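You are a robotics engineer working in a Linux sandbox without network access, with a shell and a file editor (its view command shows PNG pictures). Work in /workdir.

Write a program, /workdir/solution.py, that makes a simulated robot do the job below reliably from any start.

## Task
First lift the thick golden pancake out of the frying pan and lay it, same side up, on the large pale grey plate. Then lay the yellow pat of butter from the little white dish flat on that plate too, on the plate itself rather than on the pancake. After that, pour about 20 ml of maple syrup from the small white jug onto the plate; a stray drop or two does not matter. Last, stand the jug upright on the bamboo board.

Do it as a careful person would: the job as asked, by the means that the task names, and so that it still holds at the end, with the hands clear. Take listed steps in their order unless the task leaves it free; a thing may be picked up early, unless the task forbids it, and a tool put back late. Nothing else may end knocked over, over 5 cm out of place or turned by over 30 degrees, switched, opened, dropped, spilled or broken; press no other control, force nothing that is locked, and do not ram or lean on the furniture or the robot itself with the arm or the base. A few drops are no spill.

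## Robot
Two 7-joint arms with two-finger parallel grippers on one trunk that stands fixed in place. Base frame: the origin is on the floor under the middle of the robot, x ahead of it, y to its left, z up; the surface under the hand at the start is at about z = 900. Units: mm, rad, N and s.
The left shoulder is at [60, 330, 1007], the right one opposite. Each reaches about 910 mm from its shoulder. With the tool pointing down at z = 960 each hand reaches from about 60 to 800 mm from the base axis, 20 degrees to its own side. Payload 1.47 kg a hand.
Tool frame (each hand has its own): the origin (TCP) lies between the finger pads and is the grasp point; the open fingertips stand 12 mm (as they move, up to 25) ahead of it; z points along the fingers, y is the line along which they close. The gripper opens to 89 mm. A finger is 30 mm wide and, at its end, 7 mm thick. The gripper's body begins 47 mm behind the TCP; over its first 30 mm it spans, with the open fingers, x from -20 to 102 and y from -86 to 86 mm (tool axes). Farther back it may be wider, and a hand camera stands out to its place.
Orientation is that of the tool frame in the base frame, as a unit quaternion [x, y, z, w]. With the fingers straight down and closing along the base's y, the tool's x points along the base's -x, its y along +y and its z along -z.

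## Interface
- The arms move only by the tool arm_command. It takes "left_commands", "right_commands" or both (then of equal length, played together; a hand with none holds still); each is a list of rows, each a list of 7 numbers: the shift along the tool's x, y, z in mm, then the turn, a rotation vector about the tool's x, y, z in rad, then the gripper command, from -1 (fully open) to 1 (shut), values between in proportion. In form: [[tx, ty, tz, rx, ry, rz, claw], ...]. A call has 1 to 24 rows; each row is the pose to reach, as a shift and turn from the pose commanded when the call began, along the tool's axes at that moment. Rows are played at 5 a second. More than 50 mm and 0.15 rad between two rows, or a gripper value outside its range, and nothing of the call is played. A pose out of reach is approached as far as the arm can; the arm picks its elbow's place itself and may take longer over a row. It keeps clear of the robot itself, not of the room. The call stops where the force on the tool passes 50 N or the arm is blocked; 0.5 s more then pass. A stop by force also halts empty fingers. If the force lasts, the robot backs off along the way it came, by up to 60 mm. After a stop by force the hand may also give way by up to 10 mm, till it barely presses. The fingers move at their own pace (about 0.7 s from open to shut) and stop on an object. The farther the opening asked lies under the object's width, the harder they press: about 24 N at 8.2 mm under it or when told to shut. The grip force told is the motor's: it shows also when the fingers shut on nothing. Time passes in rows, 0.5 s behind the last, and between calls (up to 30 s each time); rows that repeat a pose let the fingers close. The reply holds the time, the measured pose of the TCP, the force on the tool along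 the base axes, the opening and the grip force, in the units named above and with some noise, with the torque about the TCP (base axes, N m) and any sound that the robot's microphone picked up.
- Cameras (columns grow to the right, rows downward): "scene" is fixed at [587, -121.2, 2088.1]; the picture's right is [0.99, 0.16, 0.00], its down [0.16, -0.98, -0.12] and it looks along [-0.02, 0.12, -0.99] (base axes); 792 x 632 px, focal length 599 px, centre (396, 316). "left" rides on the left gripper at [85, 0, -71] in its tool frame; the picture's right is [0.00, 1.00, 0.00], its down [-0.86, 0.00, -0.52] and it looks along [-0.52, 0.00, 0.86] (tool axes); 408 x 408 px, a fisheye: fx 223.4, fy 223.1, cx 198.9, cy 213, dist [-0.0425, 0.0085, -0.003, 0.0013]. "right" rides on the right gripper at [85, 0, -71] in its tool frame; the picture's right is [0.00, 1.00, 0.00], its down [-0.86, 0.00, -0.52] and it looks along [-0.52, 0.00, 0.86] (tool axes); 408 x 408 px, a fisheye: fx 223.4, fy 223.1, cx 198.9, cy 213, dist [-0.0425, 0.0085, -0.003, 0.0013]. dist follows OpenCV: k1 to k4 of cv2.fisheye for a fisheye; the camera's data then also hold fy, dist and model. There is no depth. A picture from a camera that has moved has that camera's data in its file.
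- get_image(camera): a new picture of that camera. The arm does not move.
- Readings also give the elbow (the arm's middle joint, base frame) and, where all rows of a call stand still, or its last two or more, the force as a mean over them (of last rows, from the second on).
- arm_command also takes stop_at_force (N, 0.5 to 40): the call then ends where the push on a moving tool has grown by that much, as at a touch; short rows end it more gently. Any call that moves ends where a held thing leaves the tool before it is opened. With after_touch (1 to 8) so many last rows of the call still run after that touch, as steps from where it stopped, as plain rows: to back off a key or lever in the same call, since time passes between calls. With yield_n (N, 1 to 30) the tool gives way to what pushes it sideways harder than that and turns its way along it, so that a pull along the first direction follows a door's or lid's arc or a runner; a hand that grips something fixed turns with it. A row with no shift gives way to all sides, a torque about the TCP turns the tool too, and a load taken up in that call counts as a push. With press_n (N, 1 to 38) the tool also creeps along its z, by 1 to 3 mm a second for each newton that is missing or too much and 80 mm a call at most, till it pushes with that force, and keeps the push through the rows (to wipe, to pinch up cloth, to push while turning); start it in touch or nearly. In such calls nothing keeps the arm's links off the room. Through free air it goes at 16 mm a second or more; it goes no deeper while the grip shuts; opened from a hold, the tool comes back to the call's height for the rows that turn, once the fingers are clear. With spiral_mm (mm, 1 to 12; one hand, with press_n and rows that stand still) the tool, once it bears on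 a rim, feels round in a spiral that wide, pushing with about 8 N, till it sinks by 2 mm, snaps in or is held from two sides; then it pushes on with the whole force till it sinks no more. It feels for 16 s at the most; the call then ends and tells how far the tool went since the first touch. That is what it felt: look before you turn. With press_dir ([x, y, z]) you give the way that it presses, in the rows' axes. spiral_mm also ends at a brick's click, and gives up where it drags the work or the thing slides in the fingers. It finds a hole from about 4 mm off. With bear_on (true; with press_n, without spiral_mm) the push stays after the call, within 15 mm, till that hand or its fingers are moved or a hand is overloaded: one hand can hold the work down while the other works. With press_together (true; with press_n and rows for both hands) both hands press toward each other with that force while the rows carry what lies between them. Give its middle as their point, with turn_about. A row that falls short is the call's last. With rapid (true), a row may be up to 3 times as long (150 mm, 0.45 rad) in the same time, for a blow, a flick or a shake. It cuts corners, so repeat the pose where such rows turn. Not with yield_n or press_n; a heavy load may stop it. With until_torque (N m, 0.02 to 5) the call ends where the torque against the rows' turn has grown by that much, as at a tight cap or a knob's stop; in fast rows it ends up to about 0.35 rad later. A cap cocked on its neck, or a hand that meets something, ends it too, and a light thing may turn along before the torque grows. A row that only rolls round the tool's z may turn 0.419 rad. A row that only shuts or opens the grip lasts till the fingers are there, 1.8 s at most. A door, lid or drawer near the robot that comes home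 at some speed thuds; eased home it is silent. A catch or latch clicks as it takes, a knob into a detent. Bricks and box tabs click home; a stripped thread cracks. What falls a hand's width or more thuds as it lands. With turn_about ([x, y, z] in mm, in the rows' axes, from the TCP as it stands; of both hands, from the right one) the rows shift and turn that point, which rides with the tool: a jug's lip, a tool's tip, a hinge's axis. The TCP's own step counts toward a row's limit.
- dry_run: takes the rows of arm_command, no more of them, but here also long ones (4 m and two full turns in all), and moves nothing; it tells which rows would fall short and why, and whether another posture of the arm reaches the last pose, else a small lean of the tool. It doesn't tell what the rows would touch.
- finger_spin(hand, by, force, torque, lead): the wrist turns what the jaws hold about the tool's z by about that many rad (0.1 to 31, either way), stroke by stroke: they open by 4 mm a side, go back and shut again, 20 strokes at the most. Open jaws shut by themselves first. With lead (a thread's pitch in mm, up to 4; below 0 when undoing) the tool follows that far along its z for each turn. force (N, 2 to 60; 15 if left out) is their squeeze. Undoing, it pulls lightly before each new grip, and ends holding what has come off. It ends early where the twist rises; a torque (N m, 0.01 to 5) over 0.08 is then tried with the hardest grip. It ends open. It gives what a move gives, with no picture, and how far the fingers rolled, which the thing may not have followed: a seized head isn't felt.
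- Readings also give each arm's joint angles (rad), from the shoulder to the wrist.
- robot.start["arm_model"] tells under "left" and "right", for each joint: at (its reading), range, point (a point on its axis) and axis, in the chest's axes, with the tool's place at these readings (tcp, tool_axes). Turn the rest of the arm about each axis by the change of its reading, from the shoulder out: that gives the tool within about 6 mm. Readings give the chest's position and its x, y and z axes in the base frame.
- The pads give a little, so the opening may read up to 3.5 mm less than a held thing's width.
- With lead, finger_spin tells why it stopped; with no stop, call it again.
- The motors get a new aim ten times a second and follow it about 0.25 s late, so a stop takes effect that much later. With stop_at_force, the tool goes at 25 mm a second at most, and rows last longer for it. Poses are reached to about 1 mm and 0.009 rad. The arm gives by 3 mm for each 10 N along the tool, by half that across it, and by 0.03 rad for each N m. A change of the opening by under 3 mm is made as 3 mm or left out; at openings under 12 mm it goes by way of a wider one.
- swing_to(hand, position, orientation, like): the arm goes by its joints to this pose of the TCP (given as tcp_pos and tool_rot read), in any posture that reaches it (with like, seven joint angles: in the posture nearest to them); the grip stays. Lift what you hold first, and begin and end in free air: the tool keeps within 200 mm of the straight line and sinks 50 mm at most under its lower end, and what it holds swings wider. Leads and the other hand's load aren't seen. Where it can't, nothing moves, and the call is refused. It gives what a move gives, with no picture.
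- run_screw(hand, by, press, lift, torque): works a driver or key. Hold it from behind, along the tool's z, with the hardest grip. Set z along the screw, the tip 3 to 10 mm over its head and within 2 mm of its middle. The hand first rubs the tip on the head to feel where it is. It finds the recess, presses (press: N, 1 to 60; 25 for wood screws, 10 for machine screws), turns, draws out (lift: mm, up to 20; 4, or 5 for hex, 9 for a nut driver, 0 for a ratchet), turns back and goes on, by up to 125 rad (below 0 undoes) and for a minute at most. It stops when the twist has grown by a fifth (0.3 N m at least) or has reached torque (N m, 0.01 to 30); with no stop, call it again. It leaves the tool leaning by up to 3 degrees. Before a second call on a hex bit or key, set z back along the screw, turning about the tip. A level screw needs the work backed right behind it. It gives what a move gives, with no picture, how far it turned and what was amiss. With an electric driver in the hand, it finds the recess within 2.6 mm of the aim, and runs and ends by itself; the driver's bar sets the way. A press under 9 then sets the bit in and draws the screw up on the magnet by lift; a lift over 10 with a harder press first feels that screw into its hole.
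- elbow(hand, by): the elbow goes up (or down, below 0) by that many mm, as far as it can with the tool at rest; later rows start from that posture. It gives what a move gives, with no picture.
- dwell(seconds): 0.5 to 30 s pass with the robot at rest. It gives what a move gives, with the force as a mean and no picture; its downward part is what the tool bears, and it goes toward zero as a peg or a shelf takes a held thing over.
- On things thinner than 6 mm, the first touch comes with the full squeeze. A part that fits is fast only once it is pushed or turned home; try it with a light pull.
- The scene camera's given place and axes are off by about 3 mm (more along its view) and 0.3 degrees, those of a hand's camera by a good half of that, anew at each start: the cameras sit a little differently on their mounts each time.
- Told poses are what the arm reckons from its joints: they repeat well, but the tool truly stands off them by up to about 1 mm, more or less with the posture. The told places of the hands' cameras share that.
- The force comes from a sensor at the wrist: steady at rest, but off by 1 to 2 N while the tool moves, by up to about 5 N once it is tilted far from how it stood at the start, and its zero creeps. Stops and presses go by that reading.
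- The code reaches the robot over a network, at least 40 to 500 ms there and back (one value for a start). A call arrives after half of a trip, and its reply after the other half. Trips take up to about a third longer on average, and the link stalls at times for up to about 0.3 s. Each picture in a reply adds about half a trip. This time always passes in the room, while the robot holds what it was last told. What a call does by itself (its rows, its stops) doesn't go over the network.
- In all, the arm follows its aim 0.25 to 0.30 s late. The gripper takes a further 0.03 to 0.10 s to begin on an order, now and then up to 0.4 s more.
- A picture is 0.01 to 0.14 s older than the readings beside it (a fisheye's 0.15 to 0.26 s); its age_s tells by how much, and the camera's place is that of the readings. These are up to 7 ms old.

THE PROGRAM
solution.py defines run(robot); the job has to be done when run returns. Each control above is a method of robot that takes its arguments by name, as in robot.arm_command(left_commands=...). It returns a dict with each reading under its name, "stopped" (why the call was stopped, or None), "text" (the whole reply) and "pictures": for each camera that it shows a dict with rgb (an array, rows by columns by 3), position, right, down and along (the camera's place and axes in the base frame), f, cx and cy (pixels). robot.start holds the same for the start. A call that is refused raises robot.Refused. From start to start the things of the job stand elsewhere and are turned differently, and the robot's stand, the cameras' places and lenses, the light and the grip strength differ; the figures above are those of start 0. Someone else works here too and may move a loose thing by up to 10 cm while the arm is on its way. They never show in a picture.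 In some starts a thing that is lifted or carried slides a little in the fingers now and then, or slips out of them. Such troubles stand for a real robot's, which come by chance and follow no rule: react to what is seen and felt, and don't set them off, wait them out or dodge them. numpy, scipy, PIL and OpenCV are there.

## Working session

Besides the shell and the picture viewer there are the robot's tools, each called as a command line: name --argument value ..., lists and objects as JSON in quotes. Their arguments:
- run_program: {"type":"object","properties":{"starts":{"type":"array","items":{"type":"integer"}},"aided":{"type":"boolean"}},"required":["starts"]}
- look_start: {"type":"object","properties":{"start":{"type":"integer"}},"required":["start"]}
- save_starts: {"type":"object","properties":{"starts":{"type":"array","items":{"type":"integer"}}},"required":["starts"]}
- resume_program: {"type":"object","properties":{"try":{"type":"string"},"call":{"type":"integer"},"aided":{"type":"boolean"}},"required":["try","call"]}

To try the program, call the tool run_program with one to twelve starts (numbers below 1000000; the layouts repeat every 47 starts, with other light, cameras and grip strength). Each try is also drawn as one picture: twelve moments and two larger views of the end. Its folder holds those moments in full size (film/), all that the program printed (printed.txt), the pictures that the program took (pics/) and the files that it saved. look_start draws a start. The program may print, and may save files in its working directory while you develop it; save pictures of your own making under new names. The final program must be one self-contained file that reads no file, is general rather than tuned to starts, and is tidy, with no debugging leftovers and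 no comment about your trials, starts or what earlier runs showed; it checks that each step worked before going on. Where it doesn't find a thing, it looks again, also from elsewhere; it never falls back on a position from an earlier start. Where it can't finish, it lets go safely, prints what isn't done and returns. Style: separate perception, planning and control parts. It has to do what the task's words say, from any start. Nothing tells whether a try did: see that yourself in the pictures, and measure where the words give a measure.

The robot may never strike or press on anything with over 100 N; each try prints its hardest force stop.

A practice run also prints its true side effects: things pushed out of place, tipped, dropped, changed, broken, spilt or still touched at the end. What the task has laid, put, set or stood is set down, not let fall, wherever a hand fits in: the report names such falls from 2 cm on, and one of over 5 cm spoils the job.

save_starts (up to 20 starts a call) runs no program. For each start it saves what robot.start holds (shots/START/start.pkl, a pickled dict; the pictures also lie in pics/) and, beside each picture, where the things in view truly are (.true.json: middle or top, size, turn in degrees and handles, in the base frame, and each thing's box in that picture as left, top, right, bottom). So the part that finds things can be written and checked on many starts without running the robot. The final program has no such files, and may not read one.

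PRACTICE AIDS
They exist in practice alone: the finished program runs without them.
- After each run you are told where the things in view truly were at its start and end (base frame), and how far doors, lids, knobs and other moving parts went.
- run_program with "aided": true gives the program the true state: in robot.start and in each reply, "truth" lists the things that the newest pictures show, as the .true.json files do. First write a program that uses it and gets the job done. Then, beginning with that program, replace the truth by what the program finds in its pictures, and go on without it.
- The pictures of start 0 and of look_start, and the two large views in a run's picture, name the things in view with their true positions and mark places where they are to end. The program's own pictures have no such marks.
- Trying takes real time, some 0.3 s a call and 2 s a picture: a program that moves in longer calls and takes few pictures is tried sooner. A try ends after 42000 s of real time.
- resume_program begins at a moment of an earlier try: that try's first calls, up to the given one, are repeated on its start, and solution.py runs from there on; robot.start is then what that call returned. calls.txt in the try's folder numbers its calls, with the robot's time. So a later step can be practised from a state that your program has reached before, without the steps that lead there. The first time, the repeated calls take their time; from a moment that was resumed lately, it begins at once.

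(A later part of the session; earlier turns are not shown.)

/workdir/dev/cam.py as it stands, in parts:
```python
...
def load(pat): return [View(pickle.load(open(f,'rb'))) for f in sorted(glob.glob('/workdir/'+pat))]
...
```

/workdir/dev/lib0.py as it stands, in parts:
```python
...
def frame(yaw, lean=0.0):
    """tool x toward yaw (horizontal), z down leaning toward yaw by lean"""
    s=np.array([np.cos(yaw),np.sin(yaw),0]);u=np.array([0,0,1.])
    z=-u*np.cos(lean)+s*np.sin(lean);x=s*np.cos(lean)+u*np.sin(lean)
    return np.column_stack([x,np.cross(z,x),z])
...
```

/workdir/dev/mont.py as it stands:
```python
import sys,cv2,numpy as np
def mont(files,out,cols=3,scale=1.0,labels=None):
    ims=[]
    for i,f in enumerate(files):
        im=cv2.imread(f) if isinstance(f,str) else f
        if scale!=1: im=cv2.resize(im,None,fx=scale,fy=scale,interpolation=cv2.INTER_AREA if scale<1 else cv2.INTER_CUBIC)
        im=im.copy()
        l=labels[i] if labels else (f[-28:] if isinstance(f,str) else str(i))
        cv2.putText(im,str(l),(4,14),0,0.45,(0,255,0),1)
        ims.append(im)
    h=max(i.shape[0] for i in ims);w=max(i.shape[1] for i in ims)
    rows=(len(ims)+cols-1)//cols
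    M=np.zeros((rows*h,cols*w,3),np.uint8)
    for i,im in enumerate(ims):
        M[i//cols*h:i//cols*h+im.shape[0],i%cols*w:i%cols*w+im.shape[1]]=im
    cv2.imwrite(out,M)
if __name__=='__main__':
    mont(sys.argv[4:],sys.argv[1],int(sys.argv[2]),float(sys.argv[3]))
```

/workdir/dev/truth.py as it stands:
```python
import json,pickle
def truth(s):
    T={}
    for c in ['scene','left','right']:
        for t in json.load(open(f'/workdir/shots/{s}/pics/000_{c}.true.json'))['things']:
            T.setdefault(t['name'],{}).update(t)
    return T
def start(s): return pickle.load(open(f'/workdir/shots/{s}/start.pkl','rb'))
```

View /tmp/m.png

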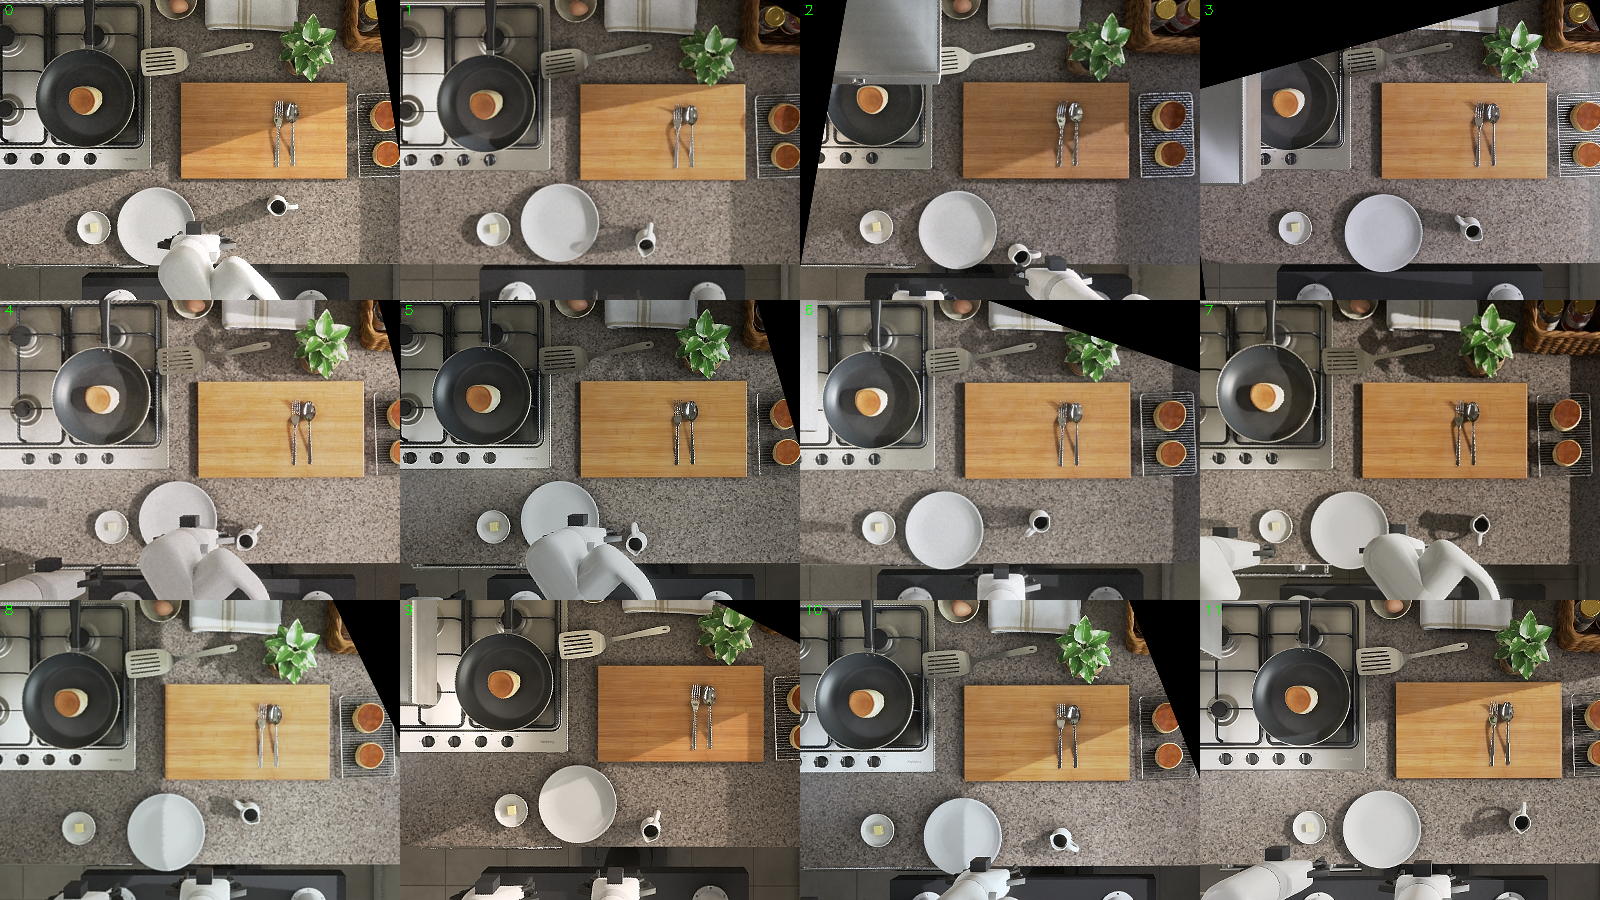

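```bash
mkdir -p /workdir/src; cd /workdir/src; cat > a_head.py <<'EOF'
"""Lay a pancake and a pat of butter on the plate, pour 20 ml of syrup beside them and
stand the jug on the board.

The parts, in order: what the things are like, perception (pictures to places), planning
(places to tool poses), control (tool poses to robot calls) and the job itself.
Lengths are in mm, angles in rad, forces in N, all in the base frame.
"""
from dataclasses import dataclass, replace
from itertools import product

import cv2
import numpy as np
from scipy import ndimage
from scipy.spatial.transform import Rotation

# ======================================================================================
# The things and the gripper
# ======================================================================================

COUNTER_Z = 900.0
BOARD_Z = COUNTER_Z + 18
PAN_FLOOR_Z = COUNTER_Z + 44
PAN_RIM_Z = COUNTER_Z + 86


@dataclass(frozen=True)
class Crockery:
    radius: float
    rim_z: float
    floor_z: float


PLATE = Crockery(117.0, COUNTER_Z + 24, COUNTER_Z + 6)
DISH = Crockery(49.5, COUNTER_Z + 19, COUNTER_Z + 8)

PANCAKE_RADIUS, PANCAKE_HEIGHT = 43.0, 33.0
PANCAKE_CRUST_RADIUS = 35.0                  # of its browned top
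BUTTER_SIZE = (26.0, 22.0, 11.0)
JUG_BELLY, JUG_RIM, JUG_NECK = 30.0, 25.0, 20.0   # radii; the neck's is the inner one
JUG_HEIGHT = 77.0
JUG_LIP = (32.5, 80.0)                       # from the jug's axis, and over its foot

OPEN_GAP = 89.0
FINGER_HALF_WIDTH = 15.0
CAMERA_IN_TOOL = np.array([85.0, 0.0, -71.0])
UP = np.array([0.0, 0.0, 1.0])


def tips_ahead(gap):
    """How far the fingertips stand ahead of the TCP: they swing on 55 mm links."""
    return np.sqrt(55.0 ** 2 - (gap / 2 - 8.9) ** 2) - 30.0


def heading(angle):
    """Level unit vector(s), as x and y."""
    return np.stack([np.cos(angle), np.sin(angle)], axis=-1)


def bearing(vector):
    return float(np.arctan2(vector[1], vector[0]))


def wrap(angle, period=2 * np.pi):
    return (angle + period / 2) % period - period / 2


def at_height(xy, z):
    xy = np.asarray(xy, float)[..., :2]
    return np.concatenate([xy, np.broadcast_to(z, xy.shape[:-1])[..., None]], axis=-1)


def distance(a, b):
    """Level distance between places."""
    return np.linalg.norm(np.asarray(a)[..., :2] - np.asarray(b)[..., :2], axis=-1)


EOF
cat > b_perception.py <<'EOF'
# ======================================================================================
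# Perception
# ======================================================================================

@dataclass(frozen=True)
class Sighting:
    """Where a thing is: the middle of its foot, and how it is turned."""
    xy: np.ndarray
    z: float
    yaw: float = 0.0

    @property
    def foot(self):
        return at_height(self.xy, self.z)


class Picture:
    """A camera picture that is read at places in the room."""

    def __init__(self, data):
        self.rgb = np.asarray(data["rgb"], np.float32)
        self.position = np.array(data["position"], float)
        self.axes = np.array([data["right"], data["down"], data["along"]], float)
        self.focal = np.array([data["f"], data.get("fy", data["f"])])
        self.centre = np.array([data["cx"], data["cy"]]) - 0.5
        self.fisheye = data["dist"] if data.get("model") == "fisheye" else None
        self.usable = np.ones(self.rgb.shape[:2], np.uint8)
        if self.fisheye is not None:
            rows, columns = np.indices(self.usable.shape)
            off_axis = np.hypot(columns - self.centre[0], rows - self.centre[1])
            self.usable[off_axis > 0.97 * self.focal[0]] = 0

    def pixels(self, points):
        local = (points - self.position) @ self.axes.T
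        if self.fisheye is None:
            return local[..., :2] / local[..., 2:] * self.focal + self.centre
        sideways = np.linalg.norm(local[..., :2], axis=-1, keepdims=True) + 1e-9
        angle = np.arctan2(sideways, local[..., 2:])
        bent = angle * np.polyval([*self.fisheye[::-1], 1.0], angle ** 2)
        return local[..., :2] / sideways * bent * self.focal + self.centre

    def hide(self, points):
        """Leave out the part of the picture that a convex body covers."""
        outline = cv2.convexHull(np.round(self.pixels(points)).astype(np.int32))
        cv2.fillConvexPoly(self.usable, outline, 0)

    def read(self, points):
        """The colours at a two-dimensional array of points, and which of them are in view."""
        pixels = self.pixels(points).astype(np.float32)
        colour = cv2.remap(self.rgb, pixels, None, cv2.INTER_LINEAR,
                           borderMode=cv2.BORDER_REPLICATE)
        return colour, cv2.remap(self.usable, pixels, None, cv2.INTER_NEAREST) > 0

    def top_view(self, centre, half_width, z, cell):
        """The level plane at height z in square cells: their places, colours and visibility."""
        steps = np.arange(-half_width, half_width + cell, cell)
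        places = np.stack(np.meshgrid(centre[0] + steps, centre[1] + steps), axis=-1)
        return (places, *self.read(at_height(places, z)))

    def along_ray(self, xy, z, new_z):
        """Where what seems to be at xy on height z is, if it is really on height new_z."""
        eye = self.position
        return eye[:2] + (xy - eye[:2]) * (eye[2] - new_z) / (eye[2] - z)


def paleness(colour):
    """High for white, low for dark or strongly coloured things; a logarithm."""
    return np.log(colour.min(axis=-1) + 15.0)


def orangeness(colour):
    return (colour[..., 0] - colour[..., 2]) / (colour[..., 0] + colour[..., 2] + 15.0)


def yellowness(colour):
    return np.log((np.minimum(colour[..., 0], colour[..., 1]) + 25.0) / (colour[..., 2] + 25.0))


def ring_mean(image, inner, outer, cell):
    """At each cell of a top view, the mean over a ring around it."""
    steps = np.arange(-int(outer / cell), int(outer / cell) + 1) * cell
    radius = np.hypot(*np.meshgrid(steps, steps))
    ring = ((radius >= inner) & (radius <= outer)).astype(np.float32)
    return cv2.filter2D(image.astype(np.float32), -1, ring / ring.sum())


def peaks(score, places, least, count):
    """The places of the highest local maxima of a top view, best first."""
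    found = (score == ndimage.maximum_filter(score, 11)) & (score > least)
    return places[found][np.argsort(-score[found])[:count]]


def placed(points, placements):
    """A thing's own points as they stand in the room for each placement (x, y, yaw)."""
    along, across = heading(placements[:, 2:]), heading(placements[:, 2:] + np.pi / 2)
    xy = placements[:, None, :2] + points[:, :1] * along + points[:, 1:2] * across
    return at_height(xy, points[:, 2])


def best_placement(score, xy, spread, yaws):
    """Coarse-to-fine search for the (x, y, yaw) that scores best; gives it and its score."""
    shifts = np.linspace(-spread, spread, 5)
    trials = np.array(list(product(xy[0] + shifts, xy[1] + shifts, yaws)))
    step = np.array([spread / 2, spread / 2, yaws[1] - yaws[0]])
    around = np.array(list(product((-1, 0, 1), repeat=3)))
    for share in (0.7, 0.5, 0.35, 0.2, 0.1):
        trials = trials[np.argmax(score(trials))] + around * step * share
    scores = score(trials)
    return trials[np.argmax(scores)], float(scores.max())


def fit_rim(picture, ware, xy):
    """Fit the rim's circle to the edges near it; gives its middle and the share that fits."""
    rays = heading(np.linspace(0, 2 * np.pi, 90, endpoint=False))
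    for band in (9.0, 4.0):
        radii = ware.radius + np.arange(-band, band + 0.5, 0.5)
        colour, seen = picture.read(at_height(xy + rays[:, None] * radii[:, None], ware.rim_z))
        fall = -ndimage.gaussian_filter1d(colour.min(axis=-1), 2.0, axis=1, order=1, mode="nearest")
        edges = xy + rays * radii[fall.argmax(axis=1), None]
        sharp = seen.all(axis=1) & (fall.max(axis=1) > 2.0)
        for _ in range(6):
            miss = distance(edges, xy) - ware.radius
            weight = sharp / (1 + (miss / 2.0) ** 2)
            xy = xy + np.linalg.lstsq(rays * weight[:, None], miss * weight, rcond=None)[0]
    return xy, (sharp & (np.abs(miss) < 2.5)).sum() / max(seen.all(axis=1).sum(), 40)


def find_crockery(picture, near, within, ware):
    """A round, smooth, pale thing of the given size."""
    cell = 2.5
    places, colour, seen = picture.top_view(near, within + ware.radius + 15, ware.rim_z, cell)
    pale = ndimage.gaussian_filter(paleness(colour), 0.7)
    slope_y, slope_x = np.gradient(pale)
    steepness = np.hypot(slope_x, slope_y)
    steps = np.arange(-int(ware.radius / cell) - 2, int(ware.radius / cell) + 3) * cell
    out_x, out_y = np.meshgrid(steps, steps)
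    ring = np.abs(np.hypot(out_x, out_y) - ware.radius) < cell
    score = sum(cv2.filter2D(seen * slope / np.maximum(steepness, 0.08), -1,
                             -out * ring / (ware.radius * ring.sum()))
                for slope, out in ((slope_x, out_x), (slope_y, out_y)))
    plain = ~seen | ((steepness < 0.06) & (np.abs(orangeness(colour)) < 0.12))
    score *= ring_mean(plain, 0, ware.radius - 8, cell) > 0.4
    for xy in peaks(score * (distance(places, near) < within), places, 0.25, 3):
        xy, fitting = fit_rim(picture, ware, xy)
        if fitting > 0.5:
            return Sighting(xy, ware.floor_z)
    return None


def find_plate(picture, near, within):
    return find_crockery(picture, near, within, PLATE)


def find_dish(picture, near, within):
    return find_crockery(picture, near, within, DISH)


def find_pancake(picture, near, within):
    """The golden disc of the right size with the darkest surroundings.

    How high it lies is told by how large its crust looks.
    """
    cell = 1.0 if within < 150 else 2.0
    plane = PAN_FLOOR_Z + PANCAKE_HEIGHT
    places, colour, seen = picture.top_view(near, within + 70, plane, cell)
    colour = cv2.GaussianBlur(colour, (0, 0), 1.0)
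    red, green = colour[..., 0], colour[..., 1]
    browned = seen & (orangeness(colour) > 0.17) & (red - green > 0.08 * red + 3)
    browned = ndimage.binary_fill_holes(ndimage.binary_closing(browned, iterations=2))
    labels, _ = ndimage.label(ndimage.binary_opening(browned, iterations=int(6 / cell)))
    best = None
    for label, box in enumerate(ndimage.find_objects(labels), 1):
        crust = places[box][labels[box] == label]
        radius = np.sqrt(len(crust) / np.pi) * cell
        middle = crust.mean(axis=0)
        if 0.65 < radius / PANCAKE_CRUST_RADIUS < 1.25 and distance(crust, middle).max() < 1.3 * radius:
            around = np.abs(distance(places, middle) - 2 * radius) < 0.3 * radius
            brightness = np.percentile(red[around], 75)
            if best is None or brightness < best[0]:
                best = brightness, middle, radius
    if best is None:
        return None
    _, middle, radius = best
    eye_z = picture.position[2]
    top = eye_z - (eye_z - plane) * PANCAKE_CRUST_RADIUS / radius
    return Sighting(middle, top, radius)


def box_edges(size):
    """Points along the top edges of a box, and the way out of the box at each."""
    points, outward = [], []
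    for axis, side, share in product((0, 1), (-1, 1), np.linspace(-0.4, 0.4, 8)):
        normal = side * np.eye(3)[axis]
        along = np.eye(3)[1 - axis] * share * size[1 - axis]
        points.append(normal * size[axis] / 2 + along + UP * size[2])
        outward.append(normal)
    return np.array(points), np.array(outward)


def fit_butter(picture, xy, floor_z, size):
    """Fit a yellow box's top face, seen from above; gives its placement and score."""
    edge, outward = box_edges(size)
    edge = edge + UP * floor_z

    def score(placements):
        inner, outer, deep = (picture.read(placed(edge + offset * outward, placements))[0]
                              for offset in (-1.0, 1.0, -4.0))
        jump = np.abs(np.log((inner + 25) / (outer + 25))).max(axis=-1)
        yellower = yellowness(deep) - yellowness(outer)
        sides = (jump / (jump + 0.12) + np.tanh(yellower / 0.06) / 2).reshape(-1, 4, 8).mean(axis=2)
        return 0.7 * sides.mean(axis=1) + 0.3 * sides.min(axis=1)

    return best_placement(score, xy, 4.0, np.arange(0, np.pi, np.pi / 18))


def find_butter(picture, near, within, floor_z):
    """The yellow pat, lying flat; its yaw is that of its long side."""
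    cell = 1.5
    places, colour, seen = picture.top_view(near, within + 30, floor_z + BUTTER_SIZE[2], cell)
    reddish = np.maximum(np.log((colour[..., 0] + 25) / (colour[..., 1] + 25)) - 0.06, 0)
    yellow = np.clip(yellowness(colour) - 4 * reddish, -0.05, 0.25) * seen
    score = ring_mean(yellow, 0, 11, cell) - ring_mean(yellow, 19, 26, cell)
    fits = [fit_butter(picture, xy, floor_z, BUTTER_SIZE)
            for xy in peaks(score * (distance(places, near) < within), places, 0.01, 3)]
    placement, quality = max(fits, key=lambda fit: fit[1], default=(None, 0.0))
    find_butter.q = quality
    if quality < 0.4:
        return None
    return Sighting(placement[:2], floor_z, wrap(placement[2], np.pi))


def jug_edges():
    """Pairs of points on the white jug and just off it, as seen from above.

    They come in three groups: round the rim, along the handle, round the syrup.
    """
    round_rim = heading(np.radians([side * angle for side in (-1, 1) for angle in range(50, 150, 9)]))
    rim = [at_height(round_rim * (JUG_RIM + offset), JUG_HEIGHT - 1) for offset in (-2, 2)]
    spine = [(s, np.interp(s, (-54, -45, -35), (60, 66, 68))) for s in np.linspace(-54, -32, 12)]
    handle = [np.array([(s, side * (6.5 + offset), z) for s, z in spine for side in (-1, 1)])
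              for offset in (-2.5, 2.5)]
    round_neck = heading(np.linspace(0, 2 * np.pi, 24, endpoint=False))
    syrup = [at_height(round_neck * (JUG_RIM - 2), JUG_HEIGHT), at_height(round_neck * 13, 55.0)]
    return [np.concatenate(groups) for groups in zip(rim, handle, syrup)]


def find_jug(picture, near, within, floor_z=COUNTER_Z):
    """The upright jug: a white ring with a handle round dark syrup. Its yaw is the spout's."""
    cell = 2.0
    places, colour, seen = picture.top_view(near, within + 50, floor_z + 62, cell)
    pale = paleness(colour)
    ring = ring_mean(pale, JUG_NECK + 1, JUG_RIM + 2, cell)
    score = np.minimum(ring - ring_mean(pale, 0, 14, cell),
                       3 * (ring - ring_mean(pale, 38, 48, cell)) + 0.5)
    on_jug, off_jug = (points + UP * floor_z for points in jug_edges())

    def fit(placements):
        on, off = (paleness(picture.read(placed(points, placements))[0])
                   for points in (on_jug, off_jug))
        contrast = (on - off).reshape(-1, 3, 24) / np.array([0.6, 0.6, 1.5])[:, None]
        groups = np.tanh(contrast).mean(axis=2)
        return 0.7 * groups.mean(axis=1) + 0.3 * groups[:, 1:].min(axis=1)

    fits = [best_placement(fit, xy, 5.0, np.arange(0, 2 * np.pi, np.pi / 18))
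            for xy in peaks(score * seen * (distance(places, near) < within), places, 0.2, 4)]
    placement, quality = max(fits, key=lambda found: found[1], default=(None, 0.0))
    find_jug.q = sorted([round(f[1], 2) for f in fits])[::-1]
    if quality < 0.3:
        return None
    return Sighting(placement[:2], floor_z, wrap(placement[2]))


def find_room_on_board(picture, near, within):
    """Places on the bare bamboo board, and how far each is from its edge or anything on it."""
    cell = 3.0
    places, colour, seen = picture.top_view(near, within, BOARD_Z, cell)
    wood = seen & (orangeness(cv2.GaussianBlur(colour, (0, 0), 0.8)) > 0.17)
    labels, count = ndimage.label(ndimage.binary_opening(wood, iterations=2))
    sizes = ndimage.sum(wood, labels, range(1, count + 1)) * cell ** 2
    if count == 0 or sizes.max() < 150 ** 2:
        return None
    board = labels == 1 + np.argmax(sizes)
    room = ndimage.distance_transform_edt(np.pad(board, 1))[1:-1, 1:-1] * cell
    return places[board], room[board]


EOF
cd ../dev; cat > tscene.py <<'EOF'
import time
exec(open('../src/a_head.py').read()+open('../src/b_perception.py').read())
from truth import *
def jugtrue(t):
    y=np.radians(t['yaw'])+np.pi;return np.array(t['centre'][:2])+13*heading(y),y
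if __name__=='__main__':
  for s in range(35):
    T=truth(s);P=Picture(start(s)['pictures']['scene']);t0=time.time()
    e=lambda f,c:None if f is None else np.round(f.xy-np.array(c[:2])).astype(int)
    pl=find_plate(P,[450,0],550);di=find_dish(P,[450,0],550);ca=find_pancake(P,[500,200],550);j=find_jug(P,[400,-200],400)
    c,y=jugtrue(T['syrup jug']);b=find_room_on_board(P,[550,0],600)
    print(s,'pl',e(pl,T['serving plate']['centre']),'di',e(di,T['butter pat']['centre']),'ca',e(ca,T['golden pancake']['centre']),ca and round(ca.yaw,1),'jug',e(j,c),j and round(np.degrees(wrap(j.yaw-y))),find_jug.q[:2],'bo',b and (len(b[0])*9//1000,int(b[1].max())),round(time.time()-t0,1))
EOF
python tscene.py
```

```text
0 pl [-1  0] di [-2  1] ca [-5  3] 40.2 jug [-2  0] 1 [0.71, 0.27] bo (144, 146) 0.5
1 pl [-3 -4] di [-5 -3] ca [-7  1] 40.0 jug [-6 -4] 0 [0.55, 0.26] bo (144, 147) 0.4
2 pl [ 1 -1] di [ 408 -194] ca [-4  4] 38.8 jug [ 1 -4] 0 [0.67, 0.26] bo (101, 126) 0.4
3 pl [-6  2] di [-7  2] ca [-10   4] 40.4 jug [-10   2] -2 [0.48, 0.32] bo (144, 145) 0.4
4 pl [ 5 -3] di [ 4 -3] ca [-2  1] 38.4 jug [ 2 -4] -1 [0.68, 0.36] bo (140, 144) 0.4
5 pl [7 1] di [7 3] ca [4 5] 39.3 jug [4 3] 0 [0.66, 0.39] bo (144, 144) 0.4
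6 pl [-1  3] di [-1  4] ca [-5  6] 39.4 jug [-4  3] 1 [0.69, 0.34] bo (143, 146) 0.4
7 pl [-3 -1] di [-4  0] ca [-5  5] 40.0 jug [-4 -3] 0 [0.64, 0.34] bo (146, 147) 0.4
8 pl [0 7] di [-2  9] ca [-3 11] 40.9 jug [-4  6] 1 [0.54, 0.3] bo (144, 144) 0.4
9 pl [-3 -2] di [-4 -2] ca [-8  2] 38.3 jug [-6 -5] -1 [0.69, 0.34] bo (140, 144) 0.4
10 pl [ 9 -7] di [ 7 -8] ca [ 1 -3] 38.3 jug [ 5 -7] 2 [0.52, 0.29] bo (139, 144) 0.4
11 pl [-6 10] di [-7 12] ca [-8 16] 38.6 jug [-4  8] 1 [0.64, 0.31] bo (139, 146) 0.4
12 pl [ 2 -3] di [ 1 -2] ca [-3  5] 38.5 jug [ 1 -3] 1 [0.6, 0.25] bo (143, 146) 0.4
13 pl [ 1 -6] di [-1 -5] ca [-4 -1] 40.0 jug [ -24 -131] -76 [0.35, 0.28] bo (140, 145) 0.4
14 pl [-5 -5] di [-5 -5] ca [ 276 -268] 36.3 jug [-6 -5] 2 [0.71, 0.35] bo (144, 145) 0.4
15 pl [3 1] di [1 3] ca [-1  7] 39.3 jug [-1  0] 0 [0.59, 0.37] bo (143, 144) 0.4
16 pl [-3 -2] di [-3 -2] ca [-10   2] 37.4 jug [-4 -1] -1 [0.74, 0.36] bo (136, 143) 0.4
17 pl [-2  0] di [-2  0] ca [-6  5] 39.5 jug [-3 -4] -4 [0.5, 0.38] bo (146, 145) 0.4
18 pl [-2 -3] di [-3 -3] ca [-7  3] 38.2 jug [-1 -5] 3 [0.55, 0.35] bo (141, 144) 0.4
19 pl [2 3] di [0 5] ca [-1 10] 39.5 jug [-3  4] -2 [0.59, 0.39] bo (153, 148) 0.4
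20 pl [-2 -5] di [-3 -4] ca [-5  2] 40.0 jug [-8 -4] 171 [0.52, 0.41] bo (164, 147) 0.4
21 pl [1 4] di [1 5] ca [ 275 -265] 42.1 jug [3 5] 2 [0.81, 0.31] bo (151, 147) 0.4
22 pl [8 0] di [9 1] ca [4 2] 42.8 jug [7 0] 0 [0.79, 0.38] bo (151, 147) 0.4
23 pl [ 3 -3] di [ 1 -3] ca [-4  0] 39.3 jug [ 3 -1] 3 [0.58, 0.36] bo (142, 144) 0.4
24 pl [-2 -3] di [-3 -4] ca [-9 -2] 39.1 jug [-6 -3] -1 [0.57, 0.3] bo (136, 144) 0.4
25 pl [ 9 -2] di [ 9 -1] ca [5 2] 36.8 jug [ 7 -3] 2 [0.76, 0.31] bo (135, 141) 0.4
26 pl [ 1 -9] di [ 1 -8] ca [-3 -7] 39.8 jug [ -1 -10] 3 [0.67, 0.3] bo (146, 145) 0.4
27 pl [ 0 -1] di [0 0] ca [-1 -1] 42.5 jug [-2 -1] 0 [0.66, 0.33] bo (147, 147) 0.4
28 pl [-3 -2] di [-3 -1] ca [-8  3] 40.8 jug [-2 -2] 1 [0.61, 0.33] bo (145, 147) 0.4
29 pl [-1 -6] di [-1 -5] ca [-5 -4] 38.6 jug [-2 -8] -2 [0.76, 0.3] bo (141, 144) 0.4
30 pl [-8  0] di [-10   2] ca [-13   5] 38.4 jug [-8  3] 0 [0.62, 0.32] bo (141, 144) 0.4
31 pl [ 3 -3] di [ 3 -2] ca [-2  5] 39.7 jug [ 3 -3] 0 [0.63, 0.36] bo (145, 146) 0.4
32 pl [ 3 -1] di [ 2 -1] ca [-3  2] 37.7 jug [ 1 -1] 0 [0.56, 0.42] bo (136, 143) 0.4
33 pl [-2  3] di [-3  4] ca [-6  8] 39.2 jug [-2  2] 0 [0.72, 0.36] bo (144, 144) 0.4
34 pl [ 3 -4] di [ 1 -2] ca [0 2] 39.0 jug [ 0 -6] -1 [0.54, 0.28] bo (142, 146) 0.4
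```

```bash
cd /workdir/dev; cat > thand.py <<'EOF'
from tscene import *
import glob,sys,pickle,os
def things(o):
    t=o.get('truth') or [];T={}
    if isinstance(t,dict): t=t.get('things',t)
    for x in t:T.setdefault(x['name'],{}).update(x)
    return T
if __name__=='__main__':
  what=sys.argv[1]
  for f in [f for p in sys.argv[2:] for f in sorted(glob.glob('/workdir/runs/'+p))]:
    d=pickle.load(open(f,'rb'));T=things(d)
    if 'scene' in f:continue
    n={'cake':'golden pancake','butter':'butter pat','jug':'syrup jug','plate':'serving plate','dish':'butter dish'}[what]
    if n not in T:continue
    t=T[n];c=np.array(t['centre']);P=Picture(d);off=distance(P.position,c);h=P.position[2]-c[2]
    if off>(130 if what=='plate' else 70):continue
    e=lambda f,c:None if f is None else np.round(f.xy-np.array(c[:2]),1)
    if what=='cake':
        if d['read']['left_finger_gap']<85:continue
        r=find_pancake(P,c,100);out=(r and np.round(P.along_ray(r.xy,977,t['top_z'])-c[:2],1),r and round(r.yaw*(P.position[2]-t['top_z'])/(P.position[2]-977),1))
    if what=='butter':
        k=np.array(t['corners']);dd=sorted([k[0]-k[3],k[0]-k[1]],key=np.linalg.norm)[1]
        if d['read']['left_finger_gap']<30:continue
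        r=find_butter(P,c,70,t['top_z']-11);out=(e(r,c),r and round(np.degrees(wrap(r.yaw-bearing(dd),np.pi))),round(find_butter.q,2))
    if what=='jug':
        if d['read']['right_finger_gap']<85 or h<150:continue
        c,y=jugtrue(t);r=find_jug(P,c,100);out=(e(r,c),r and round(np.degrees(wrap(r.yaw-y))),find_jug.q)
    if what=='plate': out=(e(find_plate(P,c,110),c),)
    if what=='dish': out=(e(find_dish(P,c,110),c),)
    print(f[14:-4],int(off),int(h),*out)
EOF
for w in cake butter jug; do python thand.py $w '00[35]*/p*pkl' '01[23]*/p*pkl' '011*[13]/p*up*pkl'; done; python thand.py plate '012_start0/*_t[0234]*pkl' '013*11/p*pkl'
```

```text
003_start0/p007_left_cake 61 253 [-1.   3.7] 39.1
003_start0/p008_left_cake 44 174 [-4.9  2.2] 38.5
005_start0/p007_left_cake 0 249 [-7.2  4.3] 35.9
013_start11/p001_left_cake 29 199 [-4.6  4. ] 37.3
013_start11/p002_left_cake 40 162 [-5.1  3.8] 37.3
013_start11/p007_left_up 39 212 [-4.4  1.9] 36.5
013_start5/p001_left_cake 28 196 [-5.1  3.2] 38.7
013_start7/p001_left_cake 28 196 [-2.8  6.2] 38.1
013_start7/p002_left_cake 60 150 [-2.2  6.1] 38.2
013_start7/p007_left_up 59 200 [-2.2  3.8] 36.3
003_start0/p003_left_butter 11 199 [-0.5  2.6] 4 0.92
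003_start0/p004_left_butter 53 140 [1.7 3. ] -11 0.62
003_start0/p005_left_butter 51 139 [0.1 2.3] 3 0.82
003_start0/p006_left_butter 51 140 [1.6 1.7] 3 0.95
005_start0/p008_left_cake 23 150 [ 40.2 -46.9] -53 0.61
012_start0/p017_left_t52 30 255 [0.3 1.7] 6 0.92
012_start0/p020_left_t56 30 255 [0.5 1.8] 4 1.0
012_start0/p023_left_t60 30 255 [0.5 1.5] 5 1.03
012_start0/p026_left_t64 30 255 [0.5 1.4] 2 1.04
012_start0/p029_left_t68 30 255 [0.7 1.7] 5 1.03
012_start0/p032_left_t72 30 255 [0.5 1.4] 3 1.03
012_start0/p035_left_t76 30 255 [ 0.8 -0.1] 2 1.04
012_start0/p042_left_end 30 255 [0.  1.8] 5 0.89
012_start1/p017_left_t52 15 256 [-2.1 -3. ] 0 1.11
012_start1/p020_left_t56 15 256 [-1.5 -3. ] -2 1.1
012_start1/p023_left_t60 15 256 [-1.5 -3. ] -3 1.09
012_start1/p026_left_t64 15 256 [-1.5 -2.8] -2 1.11
012_start1/p029_left_t68 15 256 [-1.5 -2.7] -2 1.11
012_start1/p032_left_t72 15 256 [-1.6 -3. ] -1 1.11
012_start1/p035_left_t76 15 256 [-1.6 -3. ] -2 1.11
012_start1/p042_left_end 15 256 [-8.7 -2.5] -89 0.84
013_start11/p008_left_look 1 199 [1.1 2. ] 1 0.87
013_start11/p009_left_butter 14 164 [0.4 1.2] 3 1.01
013_start11/p012_left_open 13 134 [-0.1  0.5] -1 1.26
013_start11/p013_left_up 15 174 [0.4 1.9] -2 0.78
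013_start11/p014_left_plate 59 253 [1.8 2.2] -2 0.61
013_start5/p008_left_look 1 198 [-0.5  1.8] 2 0.7
013_start5/p009_left_butter 14 163 [0.4 1.3] 0 0.88
013_start5/p012_left_open 16 134 [ 0.2 -0.2] 0 1.21
013_start5/p013_left_up 17 174 [0.  0.1] 0 1.09
013_start5/p014_left_plate 63 254 [0.8 1.6] -1 0.94
013_start7/p008_left_look 3 199 [-1.5  1.5] 80 0.99
013_start7/p009_left_butter 16 163 [-1.6  1. ] 82 1.01
013_start7/p012_left_open 15 134 [2.5 2. ] 1 1.28
013_start7/p013_left_up 16 174 [11.7 -1.3] 67 0.56
013_start7/p014_left_plate 59 253 [12.5 -3.5] 75 0.55
011_start1/p003_left_up 14 154 [-1.4  9.4] 80 0.86
011_start1/p007_left_up 15 152 [0.2 9. ] 37 0.83
011_start1/p011_left_up 14 150 [ 0.8 -0.6] 5 0.9
011_start1/p015_left_up 14 148 [ 0.7 -0.4] 1 0.97
011_start3/p003_left_up 61 140 [0.2 2. ] -1 1.12
011_start3/p007_left_up 62 137 [-1.   1.8] -4 1.13
011_start3/p011_left_up 63 135 [-1.   1.7] 0 1.13
011_start3/p015_left_up 60 134 [-1.4  2.2] -2 1.18
003_start0/p012_right_jug 2 239 [ 2.  -0.4] 0 [0.73, 0.21, 0.14, 0.12]
003_start0/p016_right_jug 2 210 [2.6 2.9] -1 [0.72, 0.22, 0.19, 0.12]
003_start0/p017_right_jug 1 209 [ 1.1 -1.5] -1 [0.73, 0.22, 0.14, 0.14]
012_start0/p001_right_jug 14 226 [3.1 0.5] 0 [0.7, 0.22, 0.17, 0.13]
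012_start0/p002_right_jug 51 208 [2.4 0.9] 1 [0.66, 0.28, 0.27, 0.19]
012_start0/p003_right_jug 52 168 [ 2.6 -0.9] -1 [0.61, 0.3, 0.25, 0.15]
012_start1/p001_right_jug 14 225 [ 0.9 -0.2] 0 [0.62, 0.31, 0.29, 0.08]
012_start1/p002_right_jug 51 207 [ 0.9 -0.9] 1 [0.58, 0.36, 0.19, 0.15]
012_start1/p003_right_jug 52 168 [ 1.1 -1.4] 0 [0.55, 0.38, 0.23, 0.17]
012_start2/p001_right_jug 11 225 [-0.6 -3.1] 0 [0.82, 0.32, 0.27, 0.25]
012_start2/p002_right_jug 52 208 [-3.8 -3.9] 0 [0.84, 0.31, 0.2, 0.15]
012_start2/p003_right_jug 52 167 [-4.  -3.8] -1 [0.83, 0.35, 0.31, 0.31]
012_start3/p001_right_jug 13 225 [-2.2  0.1] 0 [0.72, 0.17, 0.14, 0.13]
012_start3/p002_right_jug 50 208 [ 0.1 -1.6] 0 [0.68, 0.31, 0.17, 0.14]
012_start3/p003_right_jug 51 166 [ 0.  -1.2] -1 [0.63, 0.19, 0.19, 0.16]
012_start0/p008_right_t0 7 190 [ 2.2 -1.3]
012_start0/p009_right_t20 24 153 [-1.  -2.3]
012_start0/p010_right_t30 33 132 [-0.7 -3. ]
012_start0/p011_right_t40 41 109 [ 0.  -4.1]
012_start0/p012_right_t44 44 100 [ 0.8 -4.9]
012_start0/p013_right_t46 45 95 [ 1.4 -5.6]
012_start0/p014_right_t48 47 90 [ 1.4 -6. ]
013_start11/p005_left_over 78 236 None
013_start11/p006_left_down 78 125 [-0.3  0.5]
013_start11/p007_left_up 78 223 [0.5 0.6]
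013_start11/p011_left_over 47 183 [0.4 0.1]
013_start11/p012_left_open 47 134 [-0.6  0.2]
013_start11/p013_left_up 47 174 [-0.1  0.6]
013_start11/p014_left_plate 1 253 [0.4 0.7]
```

```bash
cd /workdir/dev; cat > vbut.py <<'EOF'
from thand import *
from mont import mont
A=[];Bb=[]
for f in [f for p in sys.argv[1:] for f in sorted(glob.glob('/workdir/runs/'+p))]:
    d=pickle.load(open(f,'rb'));t=things(d)['butter pat'];P=Picture(d)
    pl,c,seen=P.top_view(t['centre'],40,t['top_z'],.4)
    A.append(c[...,::-1].astype(np.uint8));Bb.append(cv2.cvtColor(np.clip(yellowness(c)*600+80,0,255).astype(np.uint8),cv2.COLOR_GRAY2BGR))
    print(f[14:],c[95:105,95:105].mean((0,1)).round())
mont(A+Bb,'/tmp/m.png',len(A))
EOF
python vbut.py '013_start7/p00[89]*' '013_start7/p01[34]*' '003*/p004*' '012_start1/p042*' '011_start1/p00[37]*' '013_start11/p014*'
```

```text
013_start7/p008_left_look.pkl [238. 225. 143.]
013_start7/p009_left_butter.pkl [215. 196. 116.]
013_start7/p013_left_up.pkl [255. 255. 240.]
013_start7/p014_left_plate.pkl [248. 245. 224.]
003_start0/p004_left_butter.pkl [213. 209. 170.]
012_start1/p042_left_end.pkl [194. 196. 155.]
011_start1/p003_left_up.pkl [175. 168. 107.]
011_start1/p007_left_up.pkl [188. 181. 115.]
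013_start11/p014_left_plate.pkl [221. 226. 204.]
```

View /tmp/m.png

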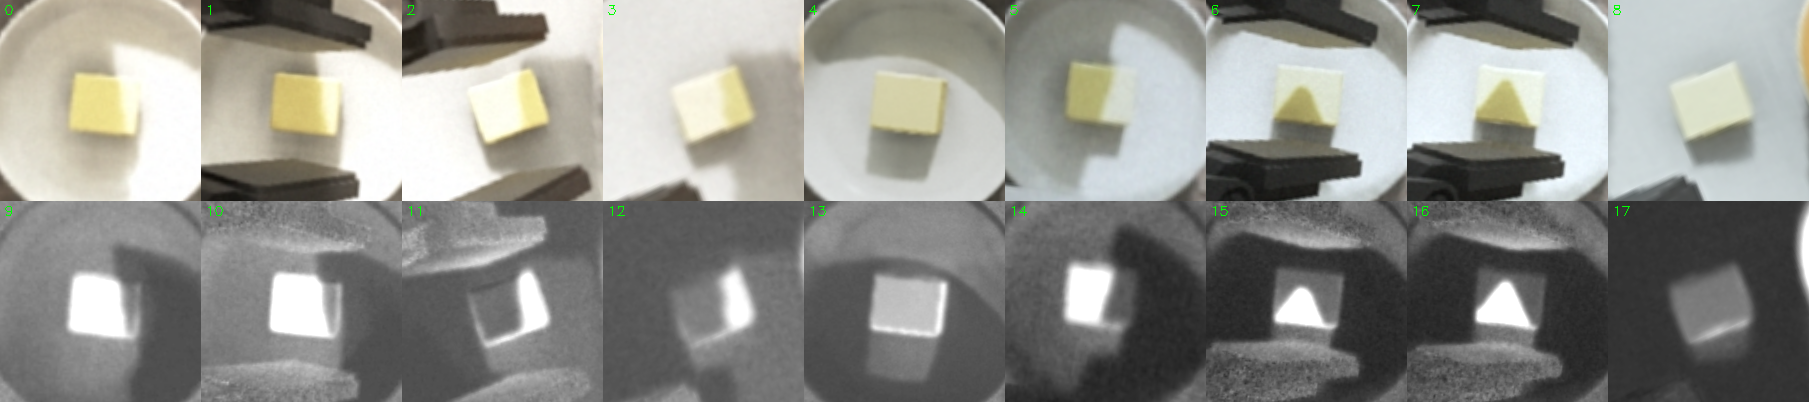

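```bash
cd /workdir/src; python - <<'EOF'
s=open('b_perception.py').read()
a=s.index('def box_edges');b=s.index('def jug_edges')
s=s[:a]+'''def butter_outline(picture, xy, z):
    """The rectangle round what is yellower than its ground: middle, sides, yaw, filled share.

    Sun and shade tint the ground, so its tint is taken as a function of its brightness.
    """
    cell = 0.5
    places, colour, seen = picture.top_view(xy, 40, z, cell)
    colour = cv2.GaussianBlur(colour, (0, 0), 1.5)
    light, yellow = np.log(colour[..., 1] + 25), yellowness(colour)
    radius = distance(places, xy)
    seen &= light > np.median(light[radius < 8]) - 0.8
    ground = seen & (radius > 22) & (radius < 40)
    if ground.sum() < 1000:
        return None
    for _ in range(4):
        dimmer = light - light[ground].mean()
        tint = np.mean((dimmer * yellow)[ground]) / (np.var(light[ground]) + 0.001)
        excess = yellow - tint * dimmer
        excess -= np.median(excess[ground])
        scatter = 1.5 * np.median(np.abs(excess[ground]))
        ground &= excess < 3 * scatter + 0.02
    least = np.maximum(ndimage.maximum_filter(excess * seen, 7) / 2, 0.018 + 1.5 * scatter)
    butter = ndimage.binary_closing(seen & (excess > least), iterations=3)
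    labels, _ = ndimage.label(ndimage.binary_opening(ndimage.binary_fill_holes(butter), np.ones((9, 9))))
    at_middle = labels[(radius < 8) & (labels > 0)]
    if at_middle.size == 0:
        return None
    points = places[labels == np.bincount(at_middle).argmax()].astype(np.float32)
    middle, sides, degrees = cv2.minAreaRect(points)
    yaw = np.radians(degrees + 90 * (sides[0] < sides[1]))
    filled = len(points) * cell ** 2 / np.prod(np.add(sides, cell))
    return np.array(middle), sorted(sides, reverse=True), wrap(yaw, np.pi), filled


def find_butter(picture, near, within, floor_z):
    """The yellow pat as seen from above; its yaw is that of its long side."""
    cell, top = 1.5, floor_z + BUTTER_SIZE[2]
    places, colour, seen = picture.top_view(near, within + 30, top, cell)
    reddish = np.maximum(np.log((colour[..., 0] + 25) / (colour[..., 1] + 25)) - 0.08, 0)
    yellow = np.clip(yellowness(colour) - 4 * reddish, -0.05, 0.25) * seen
    score = ring_mean(yellow, 0, 11, cell) - ring_mean(yellow, 19, 26, cell)
    for xy in peaks(score * (distance(places, near) < within), places, 0.01, 4):
        outline = butter_outline(picture, xy, top)
        outline = outline and butter_outline(picture, outline[0], top)
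        if outline:
            middle, (length, width), yaw, filled = outline
            find_butter.q = np.round([length, width, filled], 2)
            if filled > 0.72 and 19 < length < 34 and 8 < width < 30:
                return Sighting(middle, floor_z, yaw)
    return None


'''+s[b:]
open('b_perception.py','w').write(s)
EOF
cd ../dev; sed -i 's/round(find_butter.q,2)/find_butter.q/; s/r=find_butter/find_butter.q=None;r=find_butter/' thand.py; python thand.py butter '00[35]*/p*pkl' '012*/p04*pkl' '013*/p*pkl' '011*[13]/p*up*pkl'
```

```text
003_start0/p003_left_butter 11 199 None None [35.64 32.83  0.67]
003_start0/p004_left_butter 53 140 None None [36.94 34.6   0.76]
003_start0/p005_left_butter 51 139 [0.1 1.4] 1 [28.84 24.16  0.92]
003_start0/p006_left_butter 51 140 None None [50.19 28.27  0.73]
005_start0/p008_left_cake 23 150 None None [61.58 17.15  0.66]
012_start0/p042_left_end 30 255 [ 0.5 -0.6] 2 [28.81 27.17  0.88]
012_start1/p042_left_end 15 256 [-1.9 -2.1] -3 [28.01 24.86  0.9 ]
013_start11/p008_left_look 1 199 [1.  1.4] 1 [27.51 24.38  0.92]
013_start11/p009_left_butter 14 164 None None [33.2   7.1   0.84]
013_start11/p012_left_open 13 134 [1.7 5.7] 89 [33.68 27.83  0.74]
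013_start11/p013_left_up 15 174 [1.3 4.3] 88 [32.09 29.09  0.83]
013_start11/p014_left_plate 59 253 None None [36.3  31.66  0.82]
013_start5/p008_left_look 1 198 [-0.2  0.7] 2 [27.61 24.07  0.92]
013_start5/p009_left_butter 14 163 [0.2 0.8] 0 [27.71 24.14  0.92]
013_start5/p012_left_open 16 134 [0.8 3.2] 89 [29.49 28.02  0.83]
013_start5/p013_left_up 17 174 [-0.4 -0.5] -2 [29.33 25.58  0.86]
013_start5/p014_left_plate 63 254 [ 0.2 -1.7] -2 [31.89 29.3   0.85]
013_start7/p008_left_look 3 199 [2.2 1.7] 2 [27.8  23.21  0.89]
013_start7/p009_left_butter 16 163 [2.1 1.7] 0 [28.03 23.92  0.89]
013_start7/p012_left_open 15 134 [2.4 2.5] 0 [27.97 22.94  0.91]
013_start7/p013_left_up 16 174 [2.5 3.4] -1 [29.45 23.05  0.87]
013_start7/p014_left_plate 59 253 [3.4 2.5] 0 [31.63 27.68  0.83]
011_start1/p003_left_up 14 154 None None [26.88  6.82  0.8 ]
011_start1/p007_left_up 15 152 None None [31.29  7.17  0.77]
011_start1/p011_left_up 14 150 None None [4.5 4.  1. ]
011_start1/p015_left_up 14 148 None None [24.6   6.18  0.81]
011_start3/p003_left_up 61 140 None None [34.23 26.85  0.87]
011_start3/p007_left_up 62 137 None None [45.   34.    0.73]
011_start3/p011_left_up 63 135 None None [48.63 27.96  0.8 ]
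011_start3/p015_left_up 60 134 None None [57.88 32.89  0.86]
```

```bash
cd /workdir/src; python - <<'EOF'
s=open('b_perception.py').read()
a=s.index('def butter_outline');b=s.index('def jug_edges')
s=s[:a]+'''def box_edges(length, width):
    """Points along the four sides of a rectangle, and the way out of it at each."""
    points, outward = [], []
    for axis, side, share in product((0, 1), (-1, 1), np.linspace(-0.8, 0.8, 10)):
        normal = side * np.eye(3)[axis]
        points.append((normal + share * np.eye(3)[1 - axis]) * [length / 2, width / 2, 0])
        outward.append(normal)
    return np.array(points), np.array(outward)


def fit_butter(picture, xy, floor_z, size):
    """Fit the top face of a box that is yellower and brighter than its ground.

    A shadow's edge is yellower on one side and brighter on the other, so it scores nothing.
    """
    edge, outward = box_edges(*size[:2])
    edge = edge + UP * (floor_z + size[2])

    def score(placements):
        colour = np.array([picture.read(placed(edge + offset * outward, placements))[0]
                           for offset in (-3.5, -1.0, 1.0, 3.5)])
        support = 0.0
        for feature, faint, weight in ((yellowness(colour), 0.03, 0.6),
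                                       (np.log(colour[..., 0] + 25), 0.06, 0.4)):
            falls = -np.diff(feature, axis=0)
            support = support + weight * falls[1] / (np.abs(falls).sum(axis=0) + faint)
        sides = support.reshape(len(placements), 4, -1).mean(axis=2)
        return 0.7 * sides.mean(axis=1) + 0.3 * sides.min(axis=1)

    return best_placement(score, xy, 10.0, np.arange(0, np.pi, np.pi / 12))


def find_butter(picture, near, within, floor_z):
    """The yellow pat as seen from above; its yaw is that of its long side."""
    cell = 1.5
    places, colour, seen = picture.top_view(near, within + 30, floor_z + BUTTER_SIZE[2], cell)
    reddish = np.maximum(np.log((colour[..., 0] + 25) / (colour[..., 1] + 25)) - 0.08, 0)
    yellow = np.clip(yellowness(colour) - 4 * reddish, -0.05, 0.25) * seen
    score = ring_mean(yellow, 0, 11, cell) - ring_mean(yellow, 19, 26, cell)
    fits = [fit_butter(picture, xy, floor_z, BUTTER_SIZE)
            for xy in peaks(score * (distance(places, near) < within), places, 0.005, 3)]
    placement, quality = max(fits, key=lambda fit: fit[1], default=(None, 0.0))
    find_butter.q = sorted([round(f[1], 2) for f in fits])[::-1]
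    if quality < 0.1:
        return None
    return Sighting(placement[:2], floor_z, wrap(placement[2], np.pi))


'''+s[b:]
s=s.replace('''    shifts = np.linspace(-spread, spread, 5)
''','''    shifts = np.arange(-spread, spread + 1, 2.0)
''').replace("step = np.array([spread / 2, spread / 2, yaws[1] - yaws[0]])","step = np.array([2.0, 2.0, yaws[1] - yaws[0]])").replace("best_placement(fit, xy, 5.0","best_placement(fit, xy, 4.0")
open('b_perception.py','w').write(s)
EOF
cd ../dev; time python thand.py butter '00[35]*/p*pkl' '012*/p04*pkl' '013*/p*pkl' '011*[13]/p*up*pkl'
```

```text
003_start0/p003_left_butter 11 199 [-0.3  1.6] 2 [0.38, 0.11, 0.1]
003_start0/p004_left_butter 53 140 [1.7 1.6] 1 [0.3, 0.14, 0.07]
003_start0/p005_left_butter 51 139 [0.1 1.3] 2 [0.33, 0.08, 0.08]
003_start0/p006_left_butter 51 140 [1.4 1.8] 2 [0.38, 0.07, 0.07]
005_start0/p008_left_cake 23 150 [-37.8 -66.5] -25 [0.12, 0.09, 0.08]
012_start0/p042_left_end 30 255 [0.4 0.5] 2 [0.33, 0.1, 0.07]
012_start1/p042_left_end 15 256 [-1.9 -2.5] -1 [0.35, 0.11, 0.07]
013_start11/p008_left_look 1 199 [1.1 1.3] 4 [0.34, 0.14, 0.06]
013_start11/p009_left_butter 14 164 [0.6 0.9] 2 [0.33, 0.11, 0.11]
013_start11/p012_left_open 13 134 [0.3 0.7] 1 [0.41, 0.14, 0.11]
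013_start11/p013_left_up 15 174 [0.2 0.8] -1 [0.33, 0.12, 0.09]
013_start11/p014_left_plate 59 253 [1.2 1. ] 2 [0.23, 0.11, 0.06]
013_start5/p008_left_look 1 198 [-0.2  0.8] 4 [0.34, 0.09, 0.07]
013_start5/p009_left_butter 14 163 [0.2 0.8] 2 [0.45, 0.11, 0.08]
013_start5/p012_left_open 16 134 [0.  0.2] -1 [0.49, 0.16, 0.12]
013_start5/p013_left_up 17 174 [0.  0.5] -1 [0.4, 0.12, 0.11]
013_start5/p014_left_plate 63 254 [0.3 1.1] 2 [0.27, 0.09, 0.06]
013_start7/p008_left_look 3 199 [2.4 2. ] 2 [0.36, 0.08, 0.08]
013_start7/p009_left_butter 16 163 [2.1 1.8] 2 [0.41, 0.09, 0.08]
013_start7/p012_left_open 15 134 [2.3 2.4] 2 [0.41, 0.11, 0.11]
013_start7/p013_left_up 16 174 [4.8 0.2] -90 [0.18, 0.11, 0.09]
013_start7/p014_left_plate 59 253 [3.3 2.1] 2 [0.23, 0.16, 0.06]
011_start1/p003_left_up 14 154 [ 0.3 -1.7] 0 [0.43, 0.12, 0.09]
011_start1/p007_left_up 15 152 [ 0.8 -1.6] 0 [0.39, 0.11, 0.1]
011_start1/p011_left_up 14 150 [ 1.  -1.6] -2 [0.37, 0.1, 0.09]
011_start1/p015_left_up 14 148 [ 0.8 -1.8] -1 [0.35, 0.13, 0.09]
011_start3/p003_left_up 61 140 [0.  2.4] -2 [0.41, 0.19, 0.14]
011_start3/p007_left_up 62 137 [-1.3  2.3] -3 [0.39, 0.15, 0.14]
011_start3/p011_left_up 63 135 [-0.9  2. ] 1 [0.42, 0.14, 0.1]
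011_start3/p015_left_up 60 134 [-1.   2.5] -3 [0.36, 0.16, 0.14]
real	0m4.501s
user	0m3.974s
sys	0m0.600s
```

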